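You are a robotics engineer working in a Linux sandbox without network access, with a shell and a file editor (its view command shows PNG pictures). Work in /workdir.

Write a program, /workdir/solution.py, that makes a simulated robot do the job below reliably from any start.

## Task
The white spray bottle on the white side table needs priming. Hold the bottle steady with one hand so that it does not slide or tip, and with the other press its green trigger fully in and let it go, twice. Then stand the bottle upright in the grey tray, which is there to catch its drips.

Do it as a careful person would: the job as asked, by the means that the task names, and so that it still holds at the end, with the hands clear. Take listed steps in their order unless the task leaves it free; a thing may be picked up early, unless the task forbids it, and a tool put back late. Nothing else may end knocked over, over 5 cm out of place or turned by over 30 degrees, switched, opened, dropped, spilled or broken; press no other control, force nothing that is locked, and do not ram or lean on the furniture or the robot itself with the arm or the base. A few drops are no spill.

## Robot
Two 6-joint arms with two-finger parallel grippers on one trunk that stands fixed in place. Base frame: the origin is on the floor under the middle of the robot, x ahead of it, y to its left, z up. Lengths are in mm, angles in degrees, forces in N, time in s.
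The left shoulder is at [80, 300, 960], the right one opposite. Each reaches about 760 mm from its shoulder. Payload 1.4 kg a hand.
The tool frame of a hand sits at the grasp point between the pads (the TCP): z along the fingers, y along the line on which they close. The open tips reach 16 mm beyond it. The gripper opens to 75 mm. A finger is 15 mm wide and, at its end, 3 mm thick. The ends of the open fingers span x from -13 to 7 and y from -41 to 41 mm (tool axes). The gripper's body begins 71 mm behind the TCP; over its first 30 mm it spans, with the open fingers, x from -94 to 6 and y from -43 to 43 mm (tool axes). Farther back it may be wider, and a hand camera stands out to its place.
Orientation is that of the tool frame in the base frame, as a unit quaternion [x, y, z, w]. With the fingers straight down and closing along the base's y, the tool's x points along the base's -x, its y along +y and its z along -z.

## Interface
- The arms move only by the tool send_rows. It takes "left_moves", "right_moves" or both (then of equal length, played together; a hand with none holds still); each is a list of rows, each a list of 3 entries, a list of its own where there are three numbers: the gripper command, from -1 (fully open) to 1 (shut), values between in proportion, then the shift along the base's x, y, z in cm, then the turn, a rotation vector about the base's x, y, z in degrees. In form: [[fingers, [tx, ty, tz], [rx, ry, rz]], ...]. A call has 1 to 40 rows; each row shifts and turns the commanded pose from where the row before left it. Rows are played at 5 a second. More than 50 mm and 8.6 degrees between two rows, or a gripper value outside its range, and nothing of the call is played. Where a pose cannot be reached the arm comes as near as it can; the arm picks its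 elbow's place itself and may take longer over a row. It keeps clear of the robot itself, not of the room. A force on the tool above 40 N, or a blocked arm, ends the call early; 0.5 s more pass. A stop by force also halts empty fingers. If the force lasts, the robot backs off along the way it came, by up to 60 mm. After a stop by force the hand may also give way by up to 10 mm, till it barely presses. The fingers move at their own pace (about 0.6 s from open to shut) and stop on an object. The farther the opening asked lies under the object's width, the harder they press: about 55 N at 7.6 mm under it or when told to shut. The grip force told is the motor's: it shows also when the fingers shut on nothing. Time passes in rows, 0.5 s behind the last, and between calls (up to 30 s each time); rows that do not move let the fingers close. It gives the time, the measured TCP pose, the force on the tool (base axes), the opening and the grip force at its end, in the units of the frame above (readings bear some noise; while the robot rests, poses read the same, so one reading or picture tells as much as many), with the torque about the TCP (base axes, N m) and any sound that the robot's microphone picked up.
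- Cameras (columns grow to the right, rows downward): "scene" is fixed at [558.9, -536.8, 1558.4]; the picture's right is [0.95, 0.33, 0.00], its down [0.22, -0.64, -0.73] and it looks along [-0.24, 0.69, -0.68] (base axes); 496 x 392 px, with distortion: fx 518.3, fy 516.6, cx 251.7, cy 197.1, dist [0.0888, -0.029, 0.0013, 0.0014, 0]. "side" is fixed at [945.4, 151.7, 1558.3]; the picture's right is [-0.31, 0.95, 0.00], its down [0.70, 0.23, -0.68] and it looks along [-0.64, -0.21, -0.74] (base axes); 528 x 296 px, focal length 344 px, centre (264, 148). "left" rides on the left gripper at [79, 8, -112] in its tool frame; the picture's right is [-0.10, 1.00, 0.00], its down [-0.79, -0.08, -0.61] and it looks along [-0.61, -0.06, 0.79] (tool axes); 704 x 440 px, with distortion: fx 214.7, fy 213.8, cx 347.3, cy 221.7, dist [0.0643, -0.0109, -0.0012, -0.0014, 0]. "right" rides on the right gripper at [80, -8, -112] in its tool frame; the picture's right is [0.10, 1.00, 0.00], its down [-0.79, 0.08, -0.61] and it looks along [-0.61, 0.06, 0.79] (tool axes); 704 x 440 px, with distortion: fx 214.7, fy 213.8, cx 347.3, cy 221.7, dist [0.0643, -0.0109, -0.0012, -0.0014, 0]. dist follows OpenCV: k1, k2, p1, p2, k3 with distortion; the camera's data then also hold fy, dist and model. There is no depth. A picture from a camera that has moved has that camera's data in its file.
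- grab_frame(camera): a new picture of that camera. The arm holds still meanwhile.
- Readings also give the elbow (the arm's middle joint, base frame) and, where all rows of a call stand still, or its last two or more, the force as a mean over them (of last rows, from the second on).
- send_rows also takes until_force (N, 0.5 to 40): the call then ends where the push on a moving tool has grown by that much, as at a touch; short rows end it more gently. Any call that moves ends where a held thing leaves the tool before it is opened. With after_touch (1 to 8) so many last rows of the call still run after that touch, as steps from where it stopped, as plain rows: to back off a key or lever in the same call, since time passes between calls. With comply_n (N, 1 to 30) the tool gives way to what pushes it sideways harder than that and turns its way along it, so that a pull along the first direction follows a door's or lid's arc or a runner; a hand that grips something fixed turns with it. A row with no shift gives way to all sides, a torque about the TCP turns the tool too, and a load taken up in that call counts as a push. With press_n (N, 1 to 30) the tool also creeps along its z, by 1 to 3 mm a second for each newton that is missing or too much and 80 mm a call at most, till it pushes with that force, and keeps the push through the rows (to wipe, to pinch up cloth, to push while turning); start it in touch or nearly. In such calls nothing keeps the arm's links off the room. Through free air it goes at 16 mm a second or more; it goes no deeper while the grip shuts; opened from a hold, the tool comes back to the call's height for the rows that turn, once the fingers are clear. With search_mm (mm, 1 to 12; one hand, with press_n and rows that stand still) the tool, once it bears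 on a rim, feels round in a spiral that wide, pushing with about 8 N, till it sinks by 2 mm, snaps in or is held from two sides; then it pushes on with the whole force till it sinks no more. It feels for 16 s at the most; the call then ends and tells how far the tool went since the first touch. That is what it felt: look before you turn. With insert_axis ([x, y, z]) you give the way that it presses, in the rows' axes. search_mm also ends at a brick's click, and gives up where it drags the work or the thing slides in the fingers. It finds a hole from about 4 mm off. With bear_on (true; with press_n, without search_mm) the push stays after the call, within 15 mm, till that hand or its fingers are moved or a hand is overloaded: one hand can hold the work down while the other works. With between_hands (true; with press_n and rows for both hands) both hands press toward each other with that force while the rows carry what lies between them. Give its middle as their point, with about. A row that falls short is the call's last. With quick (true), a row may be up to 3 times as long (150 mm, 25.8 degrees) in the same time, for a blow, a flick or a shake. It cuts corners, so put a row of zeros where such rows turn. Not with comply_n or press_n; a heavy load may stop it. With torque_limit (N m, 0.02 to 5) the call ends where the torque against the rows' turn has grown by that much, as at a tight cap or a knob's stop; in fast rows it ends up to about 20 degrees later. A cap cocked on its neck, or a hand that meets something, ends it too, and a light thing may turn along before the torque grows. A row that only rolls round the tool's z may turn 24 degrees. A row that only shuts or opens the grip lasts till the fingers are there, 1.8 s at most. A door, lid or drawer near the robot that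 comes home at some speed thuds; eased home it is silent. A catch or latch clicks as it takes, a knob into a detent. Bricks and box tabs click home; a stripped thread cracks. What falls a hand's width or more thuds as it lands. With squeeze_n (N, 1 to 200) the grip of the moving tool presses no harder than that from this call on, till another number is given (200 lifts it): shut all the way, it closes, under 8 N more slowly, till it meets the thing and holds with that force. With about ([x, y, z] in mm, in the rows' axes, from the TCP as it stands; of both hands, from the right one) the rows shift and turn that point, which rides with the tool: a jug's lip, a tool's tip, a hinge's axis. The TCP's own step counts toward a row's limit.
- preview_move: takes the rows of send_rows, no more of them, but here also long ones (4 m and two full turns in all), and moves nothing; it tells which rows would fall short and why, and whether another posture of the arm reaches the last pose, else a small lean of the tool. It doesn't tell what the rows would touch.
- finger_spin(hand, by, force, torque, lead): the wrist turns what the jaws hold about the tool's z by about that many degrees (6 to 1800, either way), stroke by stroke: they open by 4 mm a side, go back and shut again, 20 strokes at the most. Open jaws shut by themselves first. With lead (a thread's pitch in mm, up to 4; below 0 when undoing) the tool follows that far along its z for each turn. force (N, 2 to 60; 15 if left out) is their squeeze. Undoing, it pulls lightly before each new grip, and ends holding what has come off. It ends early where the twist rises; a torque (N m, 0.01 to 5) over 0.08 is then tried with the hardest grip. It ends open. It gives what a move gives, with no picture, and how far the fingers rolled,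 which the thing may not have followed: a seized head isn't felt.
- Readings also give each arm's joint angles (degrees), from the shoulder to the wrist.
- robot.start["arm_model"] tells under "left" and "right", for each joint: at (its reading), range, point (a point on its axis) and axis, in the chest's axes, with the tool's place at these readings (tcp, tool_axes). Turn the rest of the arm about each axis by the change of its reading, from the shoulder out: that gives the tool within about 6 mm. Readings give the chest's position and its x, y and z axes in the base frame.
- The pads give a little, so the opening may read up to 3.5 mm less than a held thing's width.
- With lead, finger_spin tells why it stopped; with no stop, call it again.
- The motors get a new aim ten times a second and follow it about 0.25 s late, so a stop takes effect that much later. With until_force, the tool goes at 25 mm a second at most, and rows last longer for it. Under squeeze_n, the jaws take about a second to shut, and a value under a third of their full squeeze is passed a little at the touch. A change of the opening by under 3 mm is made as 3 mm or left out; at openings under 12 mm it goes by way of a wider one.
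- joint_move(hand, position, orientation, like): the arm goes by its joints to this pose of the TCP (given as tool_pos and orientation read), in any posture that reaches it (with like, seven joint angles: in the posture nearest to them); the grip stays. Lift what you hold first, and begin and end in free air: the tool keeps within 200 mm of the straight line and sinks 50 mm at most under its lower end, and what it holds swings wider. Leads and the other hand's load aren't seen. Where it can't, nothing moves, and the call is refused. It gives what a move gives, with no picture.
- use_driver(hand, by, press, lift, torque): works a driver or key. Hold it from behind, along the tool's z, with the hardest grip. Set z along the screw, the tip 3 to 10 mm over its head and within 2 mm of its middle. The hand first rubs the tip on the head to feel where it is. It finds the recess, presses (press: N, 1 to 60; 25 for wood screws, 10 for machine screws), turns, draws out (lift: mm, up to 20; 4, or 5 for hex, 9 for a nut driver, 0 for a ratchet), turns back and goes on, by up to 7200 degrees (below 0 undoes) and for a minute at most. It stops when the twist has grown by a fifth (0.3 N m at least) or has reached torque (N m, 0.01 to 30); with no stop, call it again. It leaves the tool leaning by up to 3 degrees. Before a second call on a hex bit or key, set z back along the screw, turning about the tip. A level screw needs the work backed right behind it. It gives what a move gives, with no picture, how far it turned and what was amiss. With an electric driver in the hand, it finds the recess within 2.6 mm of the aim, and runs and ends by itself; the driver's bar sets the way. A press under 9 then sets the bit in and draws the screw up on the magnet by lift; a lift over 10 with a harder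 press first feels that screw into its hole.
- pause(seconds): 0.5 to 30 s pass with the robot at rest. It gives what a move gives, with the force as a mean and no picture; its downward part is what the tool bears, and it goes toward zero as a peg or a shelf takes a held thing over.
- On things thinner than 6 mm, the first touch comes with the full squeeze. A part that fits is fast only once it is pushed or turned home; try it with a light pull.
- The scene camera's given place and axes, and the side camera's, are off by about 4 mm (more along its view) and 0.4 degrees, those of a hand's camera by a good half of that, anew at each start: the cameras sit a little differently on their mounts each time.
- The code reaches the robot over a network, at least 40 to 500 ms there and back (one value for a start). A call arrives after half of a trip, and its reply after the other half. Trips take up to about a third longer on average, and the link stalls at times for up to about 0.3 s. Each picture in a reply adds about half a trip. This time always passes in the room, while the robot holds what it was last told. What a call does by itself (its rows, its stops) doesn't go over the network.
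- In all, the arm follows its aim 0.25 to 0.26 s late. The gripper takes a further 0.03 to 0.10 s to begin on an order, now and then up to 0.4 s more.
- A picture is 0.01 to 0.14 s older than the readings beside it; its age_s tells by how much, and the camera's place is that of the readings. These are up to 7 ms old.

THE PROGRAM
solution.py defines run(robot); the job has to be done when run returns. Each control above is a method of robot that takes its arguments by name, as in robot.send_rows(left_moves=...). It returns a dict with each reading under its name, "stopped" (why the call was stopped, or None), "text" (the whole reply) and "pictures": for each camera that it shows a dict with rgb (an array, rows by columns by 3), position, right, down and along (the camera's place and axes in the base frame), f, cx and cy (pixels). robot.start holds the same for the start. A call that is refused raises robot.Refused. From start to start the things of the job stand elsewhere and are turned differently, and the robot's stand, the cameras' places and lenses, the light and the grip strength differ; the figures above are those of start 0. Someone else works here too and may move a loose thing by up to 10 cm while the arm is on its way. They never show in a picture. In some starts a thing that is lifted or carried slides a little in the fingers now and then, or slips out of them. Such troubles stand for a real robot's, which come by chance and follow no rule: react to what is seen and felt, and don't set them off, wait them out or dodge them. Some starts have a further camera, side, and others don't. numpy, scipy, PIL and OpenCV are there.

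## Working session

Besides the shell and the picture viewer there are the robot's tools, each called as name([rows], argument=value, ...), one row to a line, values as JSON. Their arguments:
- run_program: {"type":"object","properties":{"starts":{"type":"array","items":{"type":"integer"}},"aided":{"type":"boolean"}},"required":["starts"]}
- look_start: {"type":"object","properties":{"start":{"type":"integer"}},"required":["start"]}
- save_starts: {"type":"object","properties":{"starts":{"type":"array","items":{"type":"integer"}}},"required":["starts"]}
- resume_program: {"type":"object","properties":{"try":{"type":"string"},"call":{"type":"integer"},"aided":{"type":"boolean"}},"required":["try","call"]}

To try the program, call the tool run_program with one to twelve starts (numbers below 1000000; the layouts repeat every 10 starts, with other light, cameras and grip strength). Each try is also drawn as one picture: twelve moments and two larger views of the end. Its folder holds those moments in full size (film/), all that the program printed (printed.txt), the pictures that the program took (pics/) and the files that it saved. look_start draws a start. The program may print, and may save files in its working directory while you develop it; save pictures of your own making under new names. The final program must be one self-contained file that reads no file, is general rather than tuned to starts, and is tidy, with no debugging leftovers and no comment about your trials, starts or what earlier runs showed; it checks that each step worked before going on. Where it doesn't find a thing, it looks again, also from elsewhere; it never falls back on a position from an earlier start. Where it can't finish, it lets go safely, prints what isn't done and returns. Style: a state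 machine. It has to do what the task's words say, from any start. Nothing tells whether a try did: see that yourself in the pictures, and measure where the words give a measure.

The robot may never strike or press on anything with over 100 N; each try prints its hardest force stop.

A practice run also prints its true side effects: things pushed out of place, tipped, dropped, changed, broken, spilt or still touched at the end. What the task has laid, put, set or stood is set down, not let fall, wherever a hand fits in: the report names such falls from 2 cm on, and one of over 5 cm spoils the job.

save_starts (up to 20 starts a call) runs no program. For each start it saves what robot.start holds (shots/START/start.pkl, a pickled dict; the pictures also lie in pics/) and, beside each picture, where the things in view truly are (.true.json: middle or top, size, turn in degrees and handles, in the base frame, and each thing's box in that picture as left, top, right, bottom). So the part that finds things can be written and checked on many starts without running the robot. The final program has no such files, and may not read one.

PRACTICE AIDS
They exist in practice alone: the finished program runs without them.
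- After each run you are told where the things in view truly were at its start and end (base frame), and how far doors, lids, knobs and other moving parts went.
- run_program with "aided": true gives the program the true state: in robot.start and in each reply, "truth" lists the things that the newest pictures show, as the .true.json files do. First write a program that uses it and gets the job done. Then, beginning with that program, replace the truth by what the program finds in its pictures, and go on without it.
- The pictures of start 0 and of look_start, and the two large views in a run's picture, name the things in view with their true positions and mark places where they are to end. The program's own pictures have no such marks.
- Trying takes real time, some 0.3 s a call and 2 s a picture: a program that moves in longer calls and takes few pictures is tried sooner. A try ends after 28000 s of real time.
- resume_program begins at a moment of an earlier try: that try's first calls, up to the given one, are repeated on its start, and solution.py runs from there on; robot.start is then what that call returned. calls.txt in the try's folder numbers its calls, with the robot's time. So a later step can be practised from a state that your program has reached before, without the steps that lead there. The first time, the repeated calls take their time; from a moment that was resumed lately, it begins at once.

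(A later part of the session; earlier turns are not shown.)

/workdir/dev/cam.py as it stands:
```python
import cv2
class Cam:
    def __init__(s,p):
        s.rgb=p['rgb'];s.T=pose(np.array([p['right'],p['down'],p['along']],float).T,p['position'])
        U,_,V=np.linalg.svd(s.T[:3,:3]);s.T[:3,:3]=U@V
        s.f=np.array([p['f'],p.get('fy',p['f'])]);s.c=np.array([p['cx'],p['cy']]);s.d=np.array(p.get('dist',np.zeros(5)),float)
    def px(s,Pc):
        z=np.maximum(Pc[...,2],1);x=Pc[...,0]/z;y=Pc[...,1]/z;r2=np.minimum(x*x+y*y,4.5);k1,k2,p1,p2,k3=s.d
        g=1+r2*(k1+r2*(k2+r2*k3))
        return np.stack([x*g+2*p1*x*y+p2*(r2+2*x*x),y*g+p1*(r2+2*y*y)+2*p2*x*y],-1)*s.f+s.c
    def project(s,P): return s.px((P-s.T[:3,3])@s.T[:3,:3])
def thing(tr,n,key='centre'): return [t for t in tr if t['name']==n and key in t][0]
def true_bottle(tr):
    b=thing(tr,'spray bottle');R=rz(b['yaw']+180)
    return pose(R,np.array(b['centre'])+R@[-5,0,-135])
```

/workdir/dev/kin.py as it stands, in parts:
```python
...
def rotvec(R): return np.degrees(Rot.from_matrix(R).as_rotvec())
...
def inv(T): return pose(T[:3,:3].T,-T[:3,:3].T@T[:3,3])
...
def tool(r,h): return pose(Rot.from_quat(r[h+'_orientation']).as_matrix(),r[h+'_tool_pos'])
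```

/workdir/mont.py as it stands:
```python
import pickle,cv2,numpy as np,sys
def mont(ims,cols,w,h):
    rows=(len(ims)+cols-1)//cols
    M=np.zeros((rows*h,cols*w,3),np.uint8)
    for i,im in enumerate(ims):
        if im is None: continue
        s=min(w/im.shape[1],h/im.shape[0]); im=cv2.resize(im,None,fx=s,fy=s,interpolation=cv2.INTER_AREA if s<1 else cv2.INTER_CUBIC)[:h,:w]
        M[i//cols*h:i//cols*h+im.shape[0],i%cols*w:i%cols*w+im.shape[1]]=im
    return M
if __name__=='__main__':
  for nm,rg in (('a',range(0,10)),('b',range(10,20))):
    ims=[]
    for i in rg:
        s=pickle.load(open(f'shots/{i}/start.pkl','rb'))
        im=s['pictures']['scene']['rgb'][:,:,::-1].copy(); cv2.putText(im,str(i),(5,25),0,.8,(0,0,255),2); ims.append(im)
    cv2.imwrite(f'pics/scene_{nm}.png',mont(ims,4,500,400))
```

View /workdir/pics/a.png

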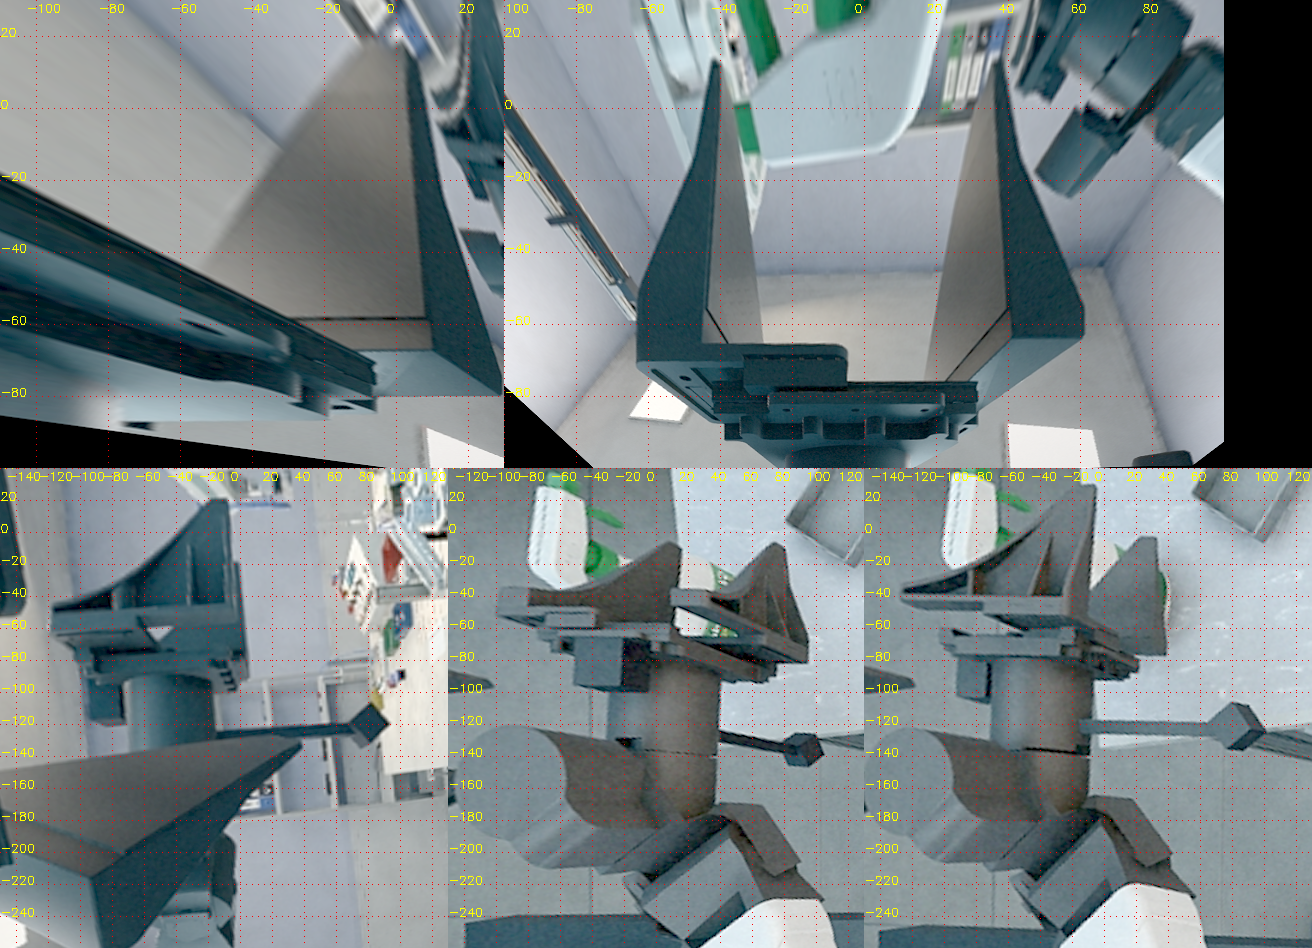

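```bash
cd /workdir; cat > dev/v4.py <<'E'
import sys,json; sys.path.insert(0,'.')
from mont import *
exec(open('dev/kin.py').read());exec(open('dev/cam.py').read())
ims=[]
for h in('left','right'):
  for i in range(10):
    s=pickle.load(open(f'shots/{i}/start.pkl','rb'));c=Cam(s['pictures'][h]);B=tool(s,h)
    M=inv(B)@c.T;print(h,i,M[:3,3],rotvec(M[:3,:3]),c.f,c.c,c.d[:2])
    im=(255*(c.rgb[:,:,::-1]/255.)**.6).astype(np.uint8);S=2
    im=cv2.resize(im[170:270,250:450],None,fx=S,fy=S,interpolation=cv2.INTER_CUBIC)
    for y in(-1,1):
        P=np.array([[7,37.5*y,-40],[4,37.5*y,16],[4,40.5*y,16],[6,45.5*y,-20]])
        uv=(c.project(P@B[:3,:3].T+B[:3,3])-[250,170]+.5)*S-.5
        cv2.polylines(im,[np.round(uv*16).astype(np.int32)],False,(0,0,255),1,cv2.LINE_AA,4)
    ims.append(im)
cv2.imwrite('pics/a.png',mont(ims,4,400,200))
E
python3 dev/v4.py
```

```text
left 0 [  79.08    6.87 -112.46] [-28.45 -31.31  91.67] [214.7 213.8] [347.3 221.7] [ 0.06 -0.01]
left 1 [  80.53    8.08 -112.37] [-28.49 -31.31  91.72] [214.7 213.8] [347.3 221.7] [ 0.06 -0.01]
left 2 [  78.81    7.02 -112.33] [-28.42 -31.15  91.77] [214.7 213.8] [347.3 221.7] [ 0.06 -0.01]
left 3 [  80.59    7.99 -112.67] [-28.46 -31.46  91.85] [214.7 213.8] [347.3 221.7] [ 0.06 -0.01]
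left 4 [  78.64    7.51 -112.32] [-28.59 -31.46  91.77] [214.7 213.8] [347.3 221.7] [ 0.06 -0.01]
left 5 [  80.03    8.09 -112.37] [-28.53 -31.47  91.74] [214.7 213.8] [347.3 221.7] [ 0.06 -0.01]
left 6 [  79.13    6.77 -112.41] [-28.55 -31.29  91.91] [214.7 213.8] [347.3 221.7] [ 0.06 -0.01]
left 7 [  80.49    6.79 -112.01] [-28.5  -31.43  91.71] [214.7 213.8] [347.3 221.7] [ 0.06 -0.01]
left 8 [  79.42    6.41 -112.28] [-28.37 -31.3   91.88] [214.7 213.8] [347.3 221.7] [ 0.06 -0.01]
left 9 [  80.39    7.73 -112.74] [-28.4  -31.3   91.74] [214.7 213.8] [347.3 221.7] [ 0.06 -0.01]
right 0 [  78.24   -7.92 -112.63] [-30.66 -27.66  81.08] [214.7 213.8] [347.3 221.7] [ 0.06 -0.01]
right 1 [  80.55   -9.25 -112.89] [-30.49 -27.66  81.11] [214.7 213.8] [347.3 221.7] [ 0.06 -0.01]
right 2 [  78.1    -7.37 -112.59] [-30.55 -27.58  81.15] [214.7 213.8] [347.3 221.7] [ 0.06 -0.01]
right 3 [  80.1    -8.77 -112.79] [-30.47 -27.81  81.12] [214.7 213.8] [347.3 221.7] [ 0.06 -0.01]
right 4 [  78.64   -6.68 -112.65] [-30.63 -27.9   81.08] [214.7 213.8] [347.3 221.7] [ 0.06 -0.01]
right 5 [  80.19   -8.78 -112.74] [-30.62 -27.74  81.  ] [214.7 213.8] [347.3 221.7] [ 0.06 -0.01]
right 6 [  77.92   -7.97 -112.68] [-30.58 -27.67  81.16] [214.7 213.8] [347.3 221.7] [ 0.06 -0.01]
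right 7 [  78.8    -9.84 -112.62] [-30.6  -27.64  81.07] [214.7 213.8] [347.3 221.7] [ 0.06 -0.01]
right 8 [  77.76   -8.66 -112.77] [-30.55 -27.67  81.12] [214.7 213.8] [347.3 221.7] [ 0.06 -0.01]
right 9 [  80.15   -9.01 -112.82] [-30.49 -27.65  81.03] [214.7 213.8] [347.3 221.7] [ 0.06 -0.01]
```

View /workdir/pics/a.png

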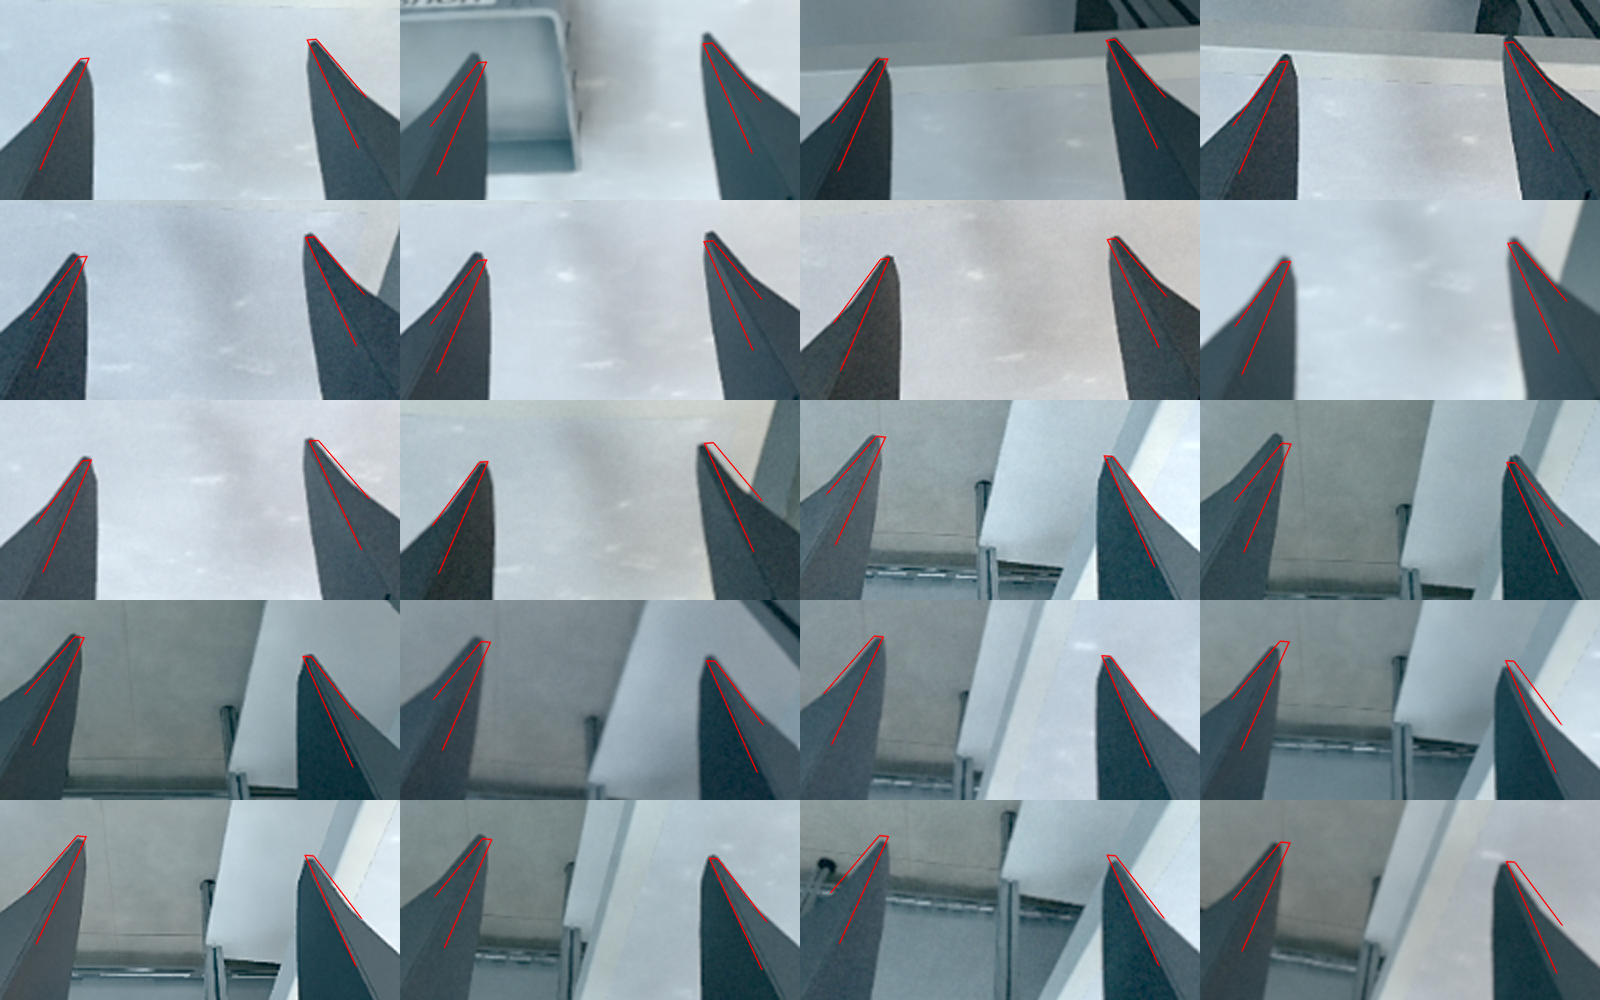

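```bash
cd /workdir; mkdir -p src; cat > src/a_geom.py <<'E'
# ---------------------------------------------------------------- geometry

UP = np.array([0.0, 0.0, 1.0])
norm = np.linalg.norm


def rot(vector):
    """Rotation matrix of a rotation vector in degrees."""
    return cv2.Rodrigues(np.radians(np.asarray(vector, float)))[0]


def rotvec(R):
    return np.degrees(Rotation.from_matrix(R).as_rotvec())


def rx(angle):
    return rot([angle, 0, 0])


def ry(angle):
    return rot([0, angle, 0])


def rz(angle):
    return rot([0, 0, angle])


def pose(R=None, p=(0, 0, 0)):
    T = np.eye(4)
    if R is not None:
        T[:3, :3] = R
    T[:3, 3] = p
    return T


def inv(T):
    return pose(T[:3, :3].T, -T[:3, :3].T @ T[:3, 3])


def apply(T, points):
    return np.asarray(points, float) @ T[:3, :3].T + T[:3, 3]


def shifted(T, by):
    return pose(T[:3, :3], T[:3, 3] + by)


def twist(x, pivot):
    """The rigid motion that shifts by x[:3] and turns by x[3:] about pivot."""
    R = rot(x[3:])
    return pose(R, pivot + x[:3] - R @ pivot)


def wrap(angle, period=360.0):
    return (angle + period / 2) % period - period / 2


def yaw_of(T):
    return np.degrees(np.arctan2(T[1, 0], T[0, 0]))


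def tilt_of(T):
    return np.degrees(np.arccos(np.clip(T[2, 2], -1, 1)))


def aim(azimuth, pitch, roll=0.0):
    """Tool orientation: fingers toward azimuth, pitch below level, camera underneath."""
    return rz(azimuth) @ ry(90 + pitch) @ rz(roll)


def box(xs, ys, zs):
    return np.array(list(itertools.product(xs, ys, zs)), float)


E
cat > dev/shapefit.py <<'E'
import sys,json,pickle,itertools,time; sys.path.insert(0,'.')
import numpy as np,cv2
from scipy.spatial.transform import Rotation
from mont import mont
np.set_printoptions(precision=2,suppress=True,linewidth=170)
exec(open('src/a_geom.py').read())
exec(open('dev/cam.py').read())
WHITE,GREEN=1,2
P0=dict(a0=47,b0=26,a1=50,b1=29,a2=50,b2=29,a3=47,b3=27,a4=39,b4=23,a5=27,b5=19,a6=17,b6=15,rn=13.5,zn=190,n=2.5,
  rc=16,zc0=211,zc1=230,rs=10.5,
  hw=12,tx=-36,tz=232,t2x=-31,t2z=230,t3x=-30,t3z=258,t4x=-19,hx=48,hz=250,ux=-14,uz=241,
  nx=61,nz0=253,nz1=268,nw=7.5,gw=6.5,g0f=39,g0b=31,g1f=47,g1b=39,g1z=222,g2f=45,g2b=39,g2z=205,
  lz0=10,lz1=108,lx=44,mz0=10,mz1=108,mx=44,top=270)
def build(p):
    p=type('P',(),p);V=[];pieces=[];lines=[]
    def add(pts):
        i=np.arange(len(V),len(V)+len(pts));V.extend(pts);return i
    t=np.linspace(0,2*np.pi,32,endpoint=False)
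    def ring(z,a,b,n=2):
        r=(abs(np.cos(t))**n+abs(np.sin(t))**n)**(-1/n)
        return add(np.stack([a*r*np.cos(t),b*r*np.sin(t),0*t+z],1))
    n=p.n
    rings=[ring(0,p.a0,p.b0,n),ring(6,p.a1,p.b1,n),ring(110,p.a2,p.b2,n),ring(125,p.a3,p.b3,n),ring(140,p.a4,p.b4,n*.8+.4),ring(160,p.a5,p.b5,n*.5+1),ring(180,p.a6,p.b6,2),ring(p.zn,p.rn,p.rn),ring(p.zc0,p.rn,p.rn)]
    for a,b in zip(rings,rings[1:]): pieces.append((np.r_[a,b],WHITE))
    pieces.append((np.r_[ring(p.zc0,p.rc,p.rc),ring(p.zc1,p.rc,p.rc)],GREEN))
    pieces.append((np.r_[ring(p.zc1,p.rs,p.rs),ring(p.uz+2,p.rs,p.rs)],GREEN))
    def slab(xz,w,col):
        pieces.append((add([[x,y,z] for x,z in xz for y in(-w,w)]),col))
    slab([(p.ux,p.uz),(p.hx,p.hz),(p.hx,p.top),(p.t4x,p.top),(p.t3x,p.t3z)],p.hw,WHITE)
    slab([(p.ux,p.uz),(p.t4x,p.top),(p.t3x,p.t3z),(p.tx,p.tz),(p.t2x,p.t2z)],p.hw,WHITE)
    slab([(p.hx,p.nz0),(p.nx,p.nz0),(p.nx,p.nz1),(p.hx,p.nz1)],p.nw,GREEN)
    slab([(p.g0b,248),(p.g0f,249),(p.g1f,p.g1z),(p.g1b,p.g1z)],p.gw,GREEN)
    slab([(p.g2b,p.g2z),(p.g2f,p.g2z),(p.g1f,p.g1z),(p.g1b,p.g1z)],p.gw,GREEN)
    for side,z0,z1,lx in((1,p.lz0,p.lz1,p.lx),(-1,p.mz0,p.mz1,p.mx)):
        x=np.linspace(-lx,lx,13);y=side*p.b2*(1-abs(x/p.a2)**n)**(1/n)
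        N=np.stack([np.sign(x)*abs(x/p.a2)**(n-1)/p.a2,side*abs(y/p.b2)**(n-1)/p.b2,0*x],1);N/=norm(N,axis=1)[:,None]
        lo=add(np.stack([x,y,0*x+z0],1));hi=add(np.stack([x,y,0*x+z1],1))
        for k in range(12):
            lines.append((lo[k],lo[k+1],N[k]+N[k+1],-UP));lines.append((hi[k],hi[k+1],N[k]+N[k+1],UP))
        for k in(0,12): lines.append((lo[k],hi[k],N[k],np.cross(N[k],UP)*side*np.sign(x[k])))
    return np.array(V,float),pieces,lines
def contour(sh,c,M,step=3):
    V,pieces,lines=sh;Pc=apply(M,V);uv=c.px(Pc);H,W=c.rgb.shape[:2];lab=np.zeros((H,W),np.uint8);E=[]
    for idx,col in sorted(pieces,key=lambda p:-norm(Pc[p[0]].mean(0))):
        h=idx[cv2.convexHull(uv[idx].astype(np.float32),returnPoints=False)[:,0]]
        cv2.fillConvexPoly(lab,np.round(uv[h]*16).astype(np.int32),col,shift=4)
        E+=[(a,b,col,1) for a,b in zip(h,np.roll(h,-1))]
    eye=inv(M)[:3,3]
    for a,b,N,out in lines:
        m=(V[a]+V[b])/2
        if N@(eye-m)/norm(N)/norm(eye-m)>.3:
            d=uv[b]-uv[a];o=c.px(apply(M,m+out))-c.px(apply(M,m))
            E.append((a,b,3,1) if d[1]*o[0]-d[0]*o[1]>0 else (b,a,3,1))
    E=np.array(E);L=norm(uv[E[:,1]]-uv[E[:,0]],axis=1);cum=np.r_[0,np.cumsum(L)];s=np.arange(step/2,cum[-1],step)
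    k=np.searchsorted(cum,s)-1;t=((s-cum[k])/L[k])[:,None];a,b,col=E[k,0],E[k,1],E[k,2]
    q=c.px(Pc[a]*(1-t)+Pc[b]*t);d=(uv[b]-uv[a])/L[k,None];n=np.stack([d[:,1],-d[:,0]],1)
    at=lambda o:lab[np.clip(np.round(q[:,1]+o*n[:,1]).astype(int),0,H-1),np.clip(np.round(q[:,0]+o*n[:,0]).astype(int),0,W-1)]
    i,o=at(-1.5),at(2)
    ok=np.where(col==3,(i==WHITE)&(o==WHITE),(i==col)&(o!=col))&(q>4).all(1)&(q<[W-5,H-5]).all(1)
    n=np.where(((o==GREEN))[:,None],-n,n);green=(col>=GREEN)|(o==GREEN)
    return a[ok],b[ok],t[ok],q[ok],n[ok],green[ok]
def measure(c,q,n,green,reach):
    s=np.arange(-reach-3,reach+3.1,.5);uv=(q[:,None]+s[None,:,None]*n[:,None]).astype(np.float32)
    I=cv2.remap(c.img,uv[...,0],uv[...,1],cv2.INTER_LINEAR,borderMode=cv2.BORDER_REPLICATE)
    g=(I[...,1]-np.maximum(I[...,0],I[...,2]))/(I.sum(-1)+30);lum=I.mean(-1)
    E=norm(I[:,7:-5]-I[:,5:-7],axis=-1);s=s[6:-6]
    gi,go=g[:,2:-10],g[:,10:-2]
    w=np.where(green[:,None],np.clip((gi-go)/.1,0,1)*(gi>.04)*(go<.06),np.clip((lum[:,2:-10]-50)/40,0,1)*(go<.04)+(gi>.05)*(go<.03))
    S=np.sqrt(E)*np.minimum(w,1)*np.exp(-.5*(s/reach)**2)
    S[:,1:-1]*=(E[:,1:-1]>=E[:,:-2])&(E[:,1:-1]>=E[:,2:]);S[:,[0,-1]]=0
    k=np.clip(S.argmax(1),1,len(s)-2);r=np.arange(len(q));e0,e1,e2=E[r,k-1],E[r,k],E[r,k+1]
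    off=s[k]+.25*np.clip((e2-e0)/np.maximum(2*e1-e0-e2,1e-3),-1,1)
    return off,np.clip((S[r,k]-2)/3,0,1)*np.where(green,1,.6)
def coarse(sh,c,M):
    g=(c.img[...,1]-np.maximum(c.img[...,0],c.img[...,2]))/(c.img.sum(-1)+30);g=cv2.GaussianBlur(np.clip(g/.15,0,1),(0,0),1)
    a,b,t,q,n,gr=contour(sh,c,M);P=(sh[0][a]*(1-t)+sh[0][b]*t)[gr];n=n[gr]
    D=box(np.arange(-30,31,2.),np.arange(-30,31,2.),np.arange(-20,21,5.))
    uv=c.px(apply(M,P)[None]+D[:,None]).astype(np.float32)
    f=lambda u:cv2.remap(g,u[...,0].astype(np.float32),u[...,1].astype(np.float32),cv2.INTER_LINEAR)
    sc=(f(uv-2*n)-f(uv+2*n))@np.where(P[:,2]>200,1,.3)
    return shifted(M,D[sc.argmax()])
def fit(views,p,free,reaches):
    for reach in reaches:
        sh=build(p);dV=[(build({**p,k:p[k]+.01})[0]-sh[0])/.01 for k in free]
        N=len(free)+6*len(views);A=np.zeros((N,N));rhs=np.zeros(N);res=[]
        for vi,v in enumerate(views):
            c,M=v['c'],v['M'];a,b,t,q,n,gr=contour(sh,c,M);off,w=measure(c,q,n,gr,reach)
            P=sh[0][a]*(1-t)+sh[0][b]*t;Pc=apply(M,P)
            G=np.stack([((c.px(Pc+e*.01)-q)*n).sum(1)/.01 for e in np.eye(3)],1)@M[:3,:3]
            piv=np.array([0,0,150.]);J=np.zeros((len(q),N))
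            for k,d in enumerate(dV): J[:,k]=((d[a]*(1-t)+d[b]*t)*G).sum(1)
            sl=slice(len(free)+6*vi,len(free)+6*vi+6);J[:,sl]=np.c_[G,np.radians(np.cross(P-piv,G))]
            w=w/(1+(off/(reach*.25))**2);A+=J.T@(J*w[:,None]);rhs+=J.T@(w*off)
            e=inv(v['M0'])@M;x=np.r_[apply(e,piv)-piv,rotvec(e[:3,:3])];pw=1/np.array(v['sig'])**2
            A[sl,sl]+=np.diag(pw);rhs[sl]-=pw*x
            v['dbg']=(q,n,off,w,gr);res.append(np.median(abs(off[w>.01])));v['x']=x
        for k,nm in enumerate(free):
            pw=30 if nm=='n' else .5
            A[k,k]+=pw;rhs[k]-=pw*(p[nm]-P0[nm])
        x=np.linalg.solve(A,rhs)
        for k,nm in enumerate(free): p[nm]+=x[k]
        for vi,v in enumerate(views): v['M']=v['M']@twist(x[len(free)+6*vi:][:6],piv)
    print(np.array(res))
def draw(v,S=4):
    q,n,off,w,gr=v['dbg'];lo=np.maximum(q.min(0)-8,0).astype(int);hi=(q.max(0)+8).astype(int)
    im=cv2.resize(v['c'].rgb[lo[1]:hi[1],lo[0]:hi[0],::-1],None,fx=S,fy=S,interpolation=cv2.INTER_CUBIC)
    for u,ww in zip((q-lo+.5)*S-.5,w): cv2.circle(im,tuple(np.round(u).astype(int)),1,(0,0,255) if ww>.2 else (0,255,255),-1)
    return im
if __name__=='__main__':
    log=pickle.load(open('runs/003_start2/log.pkl','rb'));views=[]
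    def addv(pic,B,sig):
        c=Cam(pic);c.img=cv2.GaussianBlur(c.rgb.astype(np.float32),(0,0),.6);M=inv(c.T)@B
        views.append(dict(c=c,M0=M,M=coarse(build(P0),c,M),sig=sig))
    for l in log[:21]: addv(l['pic'],true_bottle(l['truth']),[15]*3+[3]*3)
    for i in(2,5,10,11,12,14,1,9,18):
        s=pickle.load(open(f'shots/{i}/start.pkl','rb'));tr=json.load(open(f'shots/{i}/pics/000_scene.true.json'))['things']
        addv(s['pictures']['scene'],true_bottle(tr),[5]*3+[.4]*3)
    p=dict(P0);fit(views,p,[],[10,8,8,6,6,4,4])
    free=[k for k in P0 if k not in('top',)]
    fit(views,p,free,[5,5,4,4,3,3,3,3,3,3,2.5,2.5,2.5])
    print({k:round(float(v),1) for k,v in p.items()});json.dump(p,open('dev/shape.json','w'))
    for v in views: print(v['x'])
    cv2.imwrite('pics/a.png',mont([draw(views[i]) for i in(4,7,8,10,11,16,17,20,22,26)],5,400,700))
E
time python3 dev/shapefit.py
```

```text
[0.53 0.58 1.02 0.55 0.79 0.92 0.62 0.65 0.77 0.79 0.97 1.14 0.98 0.65 0.99 0.59 0.67 0.74 0.63 0.7  0.43 0.79 0.79 0.53 0.7  0.64 0.88 0.6  0.53 0.88]
[0.28 0.3  0.45 0.26 0.25 0.59 0.29 0.25 0.35 0.63 0.35 0.73 0.57 0.32 0.62 0.35 0.36 0.41 0.33 0.35 0.34 0.42 0.47 0.32 0.36 0.41 0.42 0.42 0.28 0.43]
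{'a0': 45.8, 'b0': 22.6, 'a1': 50.7, 'b1': 26.4, 'a2': 51.4, 'b2': 28.2, 'a3': 44.4, 'b3': 24.2, 'a4': 36.6, 'b4': 20.2, 'a5': 25.8, 'b5': 20.4, 'a6': 15.7, 'b6': 15.7, 'rn': 13.6, 'zn': 190.4, 'n': 2.7, 'rc': 16.1, 'zc0': 210.8, 'zc1': 229.0, 'rs': 10.8, 'hw': 11.5, 'tx': -38.8, 'tz': 232.6, 't2x': -33.3, 't2z': 228.2, 't3x': -31.7, 't3z': 261.8, 't4x': -20.4, 'hx': 43.7, 'hz': 249.3, 'ux': -16.3, 'uz': 239.0, 'nx': 57.6, 'nz0': 254.6, 'nz1': 269.2, 'nw': 7.3, 'gw': 6.1, 'g0f': 40.0, 'g0b': 31.4, 'g1f': 46.6, 'g1b': 39.6, 'g1z': 223.4, 'g2f': 43.8, 'g2b': 38.8, 'g2z': 203.9, 'lz0': 10.2, 'lz1': 103.7, 'lx': 47.9, 'mz0': 10.0, 'mz1': 108.0, 'mx': 43.5, 'top': 270.0}
[ -8.74 -10.33  11.4   -2.67   2.07  -0.63]
[-3.15 -6.86  9.98 -3.01  1.07 -0.55]
[ 3.23 -8.26 22.62 -2.49 -0.76 -1.12]
[-4.17 -1.48 18.82 -0.96  0.6  -0.61]
[-4.59 -4.12 14.97 -2.66 -0.15 -1.56]
[-1.61 -2.24 17.73 -4.6  -3.13 -0.58]
[ 1.6   2.3  16.6  -2.06 -1.1  -0.47]
[-0.99 -0.02 14.38 -1.95 -0.77 -0.66]
[-4.39 10.35 11.71 -2.08 -1.22 -1.56]
[ 0.98  2.84 23.94 -3.9  -0.49  0.11]
[15.01 -4.37  0.47 -3.02 -6.43  3.3 ]
[ 1.41 13.74 -0.37  2.61 -3.33  0.44]
[ 6.95  0.37  9.03 -1.67 -2.8   0.87]
[ 9.07 -4.01 11.53 -4.2  -4.5   2.  ]
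[ 5.99 13.88 18.58  0.94 -1.48  0.14]
[ 0.76  4.12 20.19 -1.56 -2.05  1.17]
[ 2.36 -0.15 16.56 -2.08 -2.85  1.44]
[-8.81  5.53 15.99 -1.67 -2.41  1.49]
[-2.55 13.73  8.59  0.83  0.73  1.63]
[-1.37  6.23  9.88  0.13 -0.1   0.99]
[-12.76  11.56   5.39   0.88   1.09   0.22]
[ 0.79  2.51 -6.07 -0.48 -0.1   0.01]
[ 6.21  3.15 -3.66 -0.41 -0.26  0.01]
[ 4.11 -4.65 -1.45 -0.2   0.11  0.18]
[6.75 0.37 0.13 0.05 0.17 0.07]
[  8.62 -11.8   -2.36  -0.37   0.08  -0.  ]
[ 3.87 -9.91  1.41 -0.81  0.14 -0.07]
[ 8.84 -0.3  -2.22 -0.1  -0.11 -0.07]
[-0.33 -7.46 -6.93 -0.16 -0.11  0.07]
[ 8.41 -6.56 -1.69  0.36  0.22  0.14]
real	0m34.556s
user	0m37.747s
sys	0m11.213s
```

View /workdir/pics/a.png

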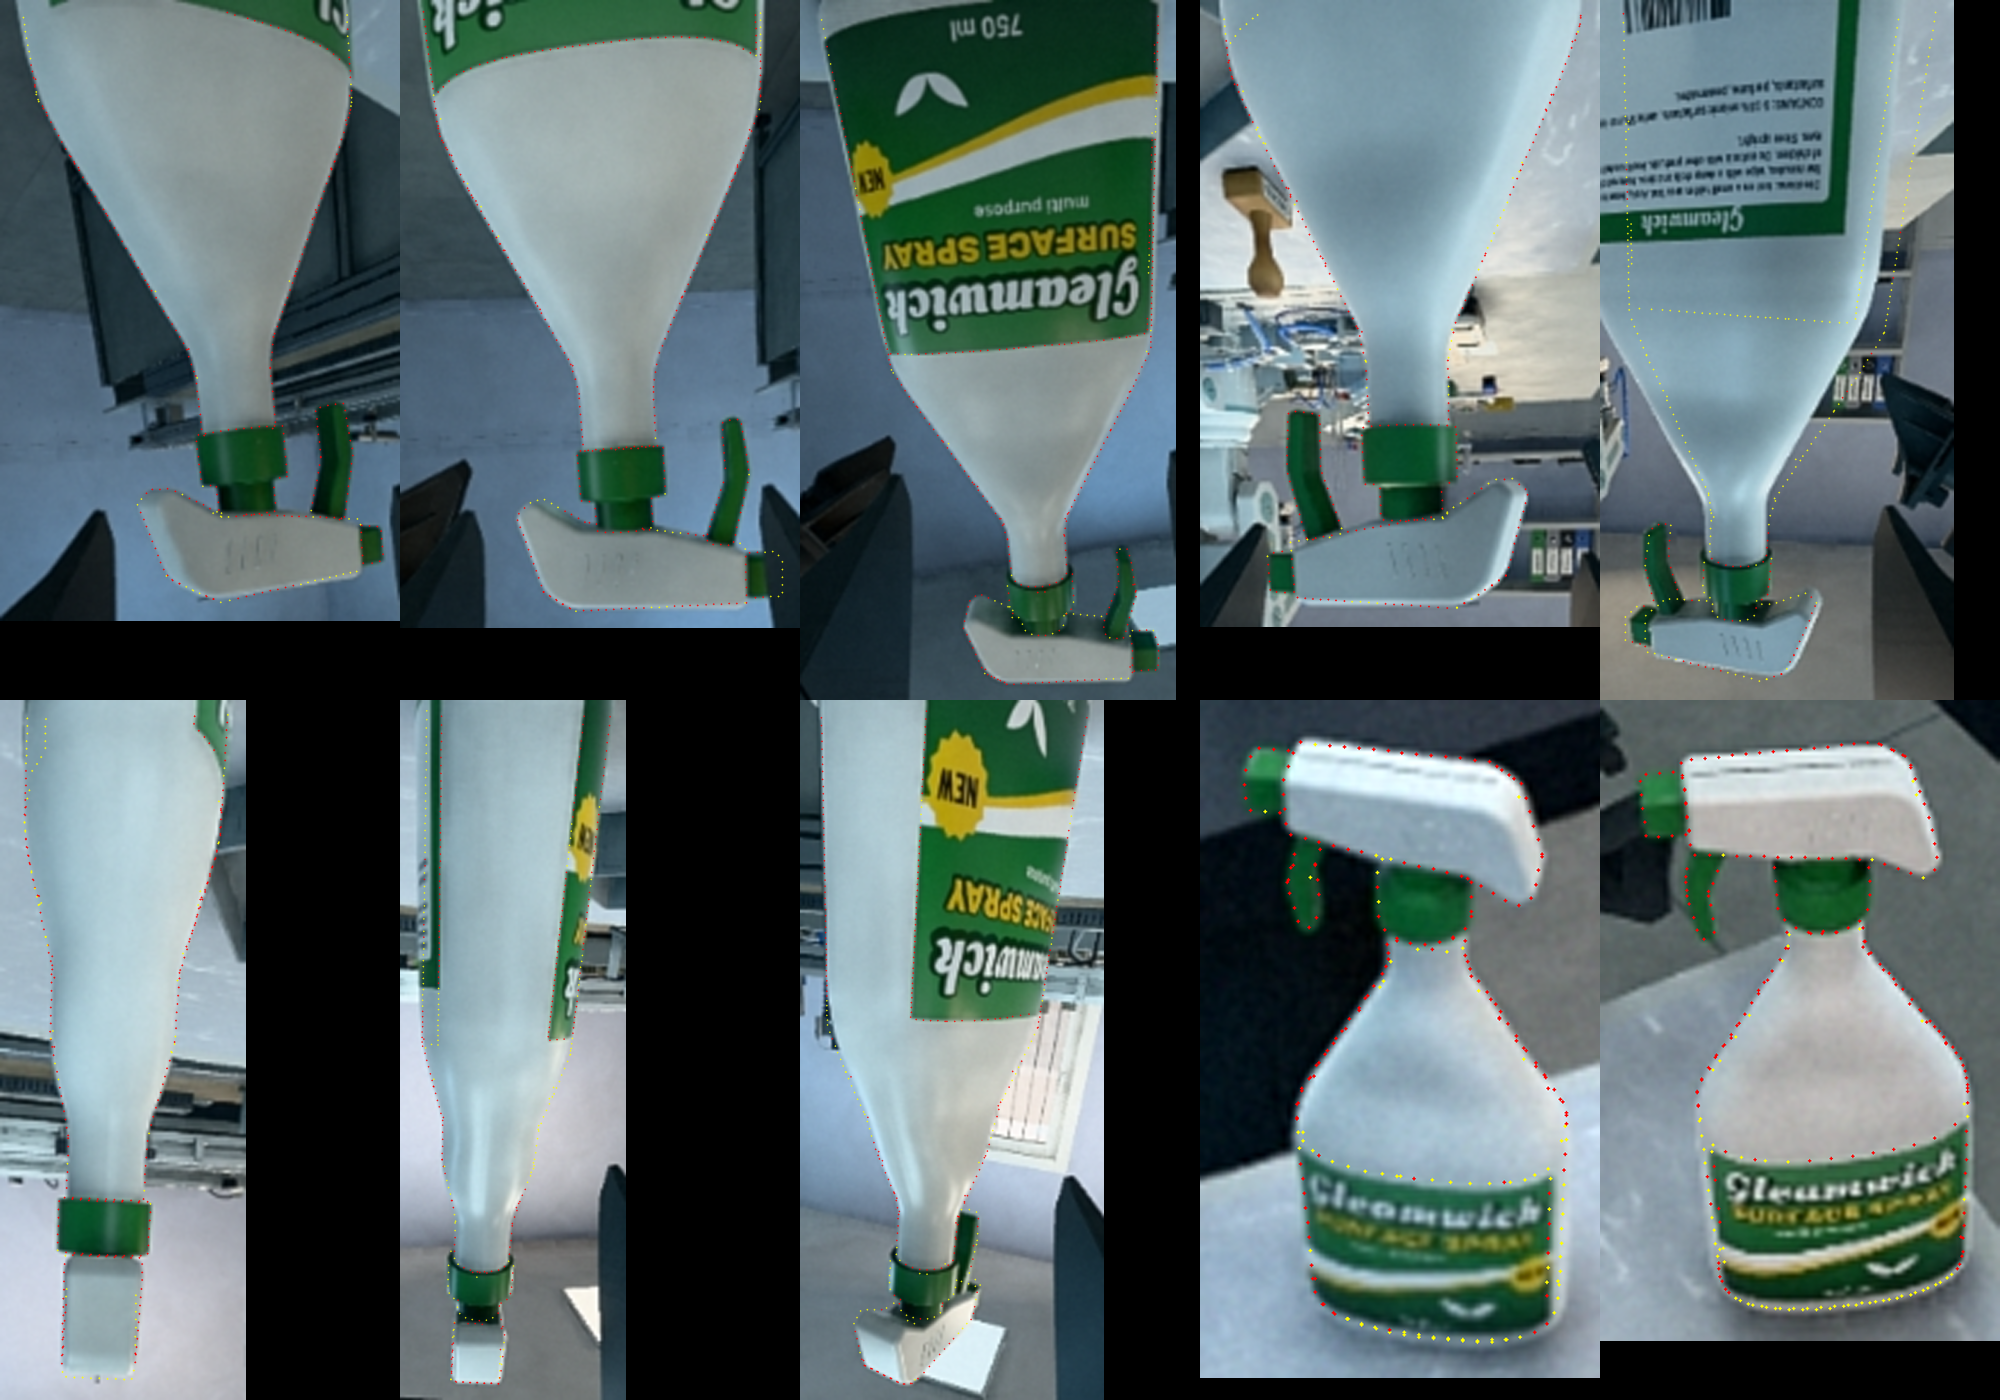

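```bash
cd /workdir; python3 - <<'E'
import re
s=open('dev/shapefit.py').read()
a=s.index("P0=dict(");b=s.index("def build")
s=s[:a]+"""P0=dict(a0=47,b0=25,a1=51,b1=28.5,a2=51.5,b2=29,a3=50,b3=28,a4=43,b4=24,a5=34,b5=21,a6=25.5,b6=20,a7=16,b7=15.7,rn=13.6,zn=190,n=2.6,n4=2.5,n5=2.3,n6=2.1,
  c1=-2,c4=-2,c5=-1.5,c6=-1,c7=0,
  rc=16.1,zc0=211,zc1=229,rs=10.8,
  hw=11.5,tx=-38.5,tz=232,t2x=-33,t2z=228.5,t3x=-31.5,t3z=261,t4x=-20.5,hx=44,hz=249,ux=-16,uz=239,
  nx=57.6,nz0=254.5,nz1=269,nw=7.3,gw=6.1,g0f=40,g0b=31.4,g1f=46.6,g1b=39.6,g1z=223,g2f=44,g2b=39,g2z=204,
  lz0=10,lz1=101,lx=47,mz0=10,mz1=90,mx=43,top=270)
"""+s[b:]
s=s.replace("def ring(z,a,b,n=2):","def ring(z,a,b,n=2,c=0):").replace("np.stack([a*r*np.cos(t),","np.stack([c+a*r*np.cos(t),")
a=s.index("    rings=[");b=s.index("    for a,b in zip(rings")
s=s[:a]+"    rings=[ring(0,p.a0,p.b0,n,p.c1),ring(6,p.a1,p.b1,n,p.c1),ring(100,p.a2,p.b2,n,p.c1),ring(114,p.a3,p.b3,n,p.c1),ring(129,p.a4,p.b4,p.n4,p.c4),ring(145,p.a5,p.b5,p.n5,p.c5),ring(161,p.a6,p.b6,p.n6,p.c6),ring(180,p.a7,p.b7,2,p.c7),ring(p.zn,p.rn,p.rn),ring(p.zc0,p.rn,p.rn)]\n"+s[b:]
s=s.replace("lo=add(np.stack([x,y,0*x+z0],1));hi=add(np.stack([x,y,0*x+z1],1))","lo=add(np.stack([x+p.c1,y,0*x+z0],1));hi=add(np.stack([x+p.c1,y,0*x+z1],1))")
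s=s.replace("pw=30 if nm=='n' else .5","pw=30 if nm in('n','n4','n5','n6') else .5").replace("if k not in('top',)","if k not in('top','b2')")
s=s.replace("[10,8,8,6,6,4,4])","[16,12,10,8,8,6,6,4,4])").replace("[5,5,4,4,3,3,3,3,3,3,2.5,2.5,2.5]","[8,6,6,5,5,4,4,3,3,3,3,3,3,2.5,2.5,2.5]")
s=s.replace("for i in(2,5,10,11,12,14,1,9,18):","for i in(2,5,10,11,12,14,1,9,18,7,8,19,0):")
s=s.replace("for v in views: print(v['x'])","print(np.mean([v['x'] for v in views[:21]],0),np.mean([v['x'] for v in views[21:]],0))")
open('dev/shapefit.py','w').write(s)
s=open('dev/cam.py').read().replace("[-5,0,-135]","[-2.3,0,-135]");open('dev/cam.py','w').write(s)
E
time python3 dev/shapefit.py
```

```text
[0.31 0.46 0.35 0.44 0.41 0.38 0.57 0.51 0.64 0.58 0.41 1.14 0.59 0.45 1.1  0.43 0.56 0.51 0.39 0.54 0.38 0.41 0.54 0.38 0.48 0.48 0.44 0.39 0.27 0.53 0.34 0.41 0.48
 0.45]
[0.2  0.27 0.3  0.2  0.22 0.25 0.24 0.22 0.29 0.64 0.29 0.6  0.24 0.28 0.58 0.32 0.35 0.32 0.27 0.28 0.33 0.36 0.37 0.31 0.38 0.31 0.37 0.28 0.23 0.38 0.26 0.34 0.28
 0.3 ]
{'a0': 46.7, 'b0': 23.6, 'a1': 52.5, 'b1': 27.8, 'a2': 53.1, 'b2': 29.0, 'a3': 49.6, 'b3': 27.1, 'a4': 42.0, 'b4': 22.9, 'a5': 33.5, 'b5': 20.4, 'a6': 24.9, 'b6': 20.8, 'a7': 15.2, 'b7': 15.4, 'rn': 13.7, 'zn': 190.5, 'n': 2.6, 'n4': 2.5, 'n5': 2.4, 'n6': 2.2, 'c1': -0.2, 'c4': -0.3, 'c5': -0.3, 'c6': -0.3, 'c7': -0.1, 'rc': 16.2, 'zc0': 210.0, 'zc1': 228.3, 'rs': 10.9, 'hw': 11.3, 'tx': -39.5, 'tz': 232.4, 't2x': -33.7, 't2z': 227.7, 't3x': -31.4, 't3z': 262.4, 't4x': -19.8, 'hx': 43.7, 'hz': 248.5, 'ux': -16.9, 'uz': 238.2, 'nx': 57.5, 'nz0': 254.0, 'nz1': 268.7, 'nw': 7.2, 'gw': 6.1, 'g0f': 40.1, 'g0b': 31.1, 'g1f': 46.5, 'g1b': 39.6, 'g1z': 222.7, 'g2f': 43.7, 'g2b': 38.5, 'g2z': 203.0, 'lz0': 9.7, 'lz1': 101.4, 'lx': 49.0, 'mz0': 10.0, 'mz1': 88.5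, 'mx': 45.2, 'top': 270.0}
[-2.    0.69 13.45 -1.87 -1.68  0.89] [ 0.27 -1.88 -3.03 -0.13  0.    0.07]
real	0m37.338s
user	0m47.188s
sys	0m7.177s
```

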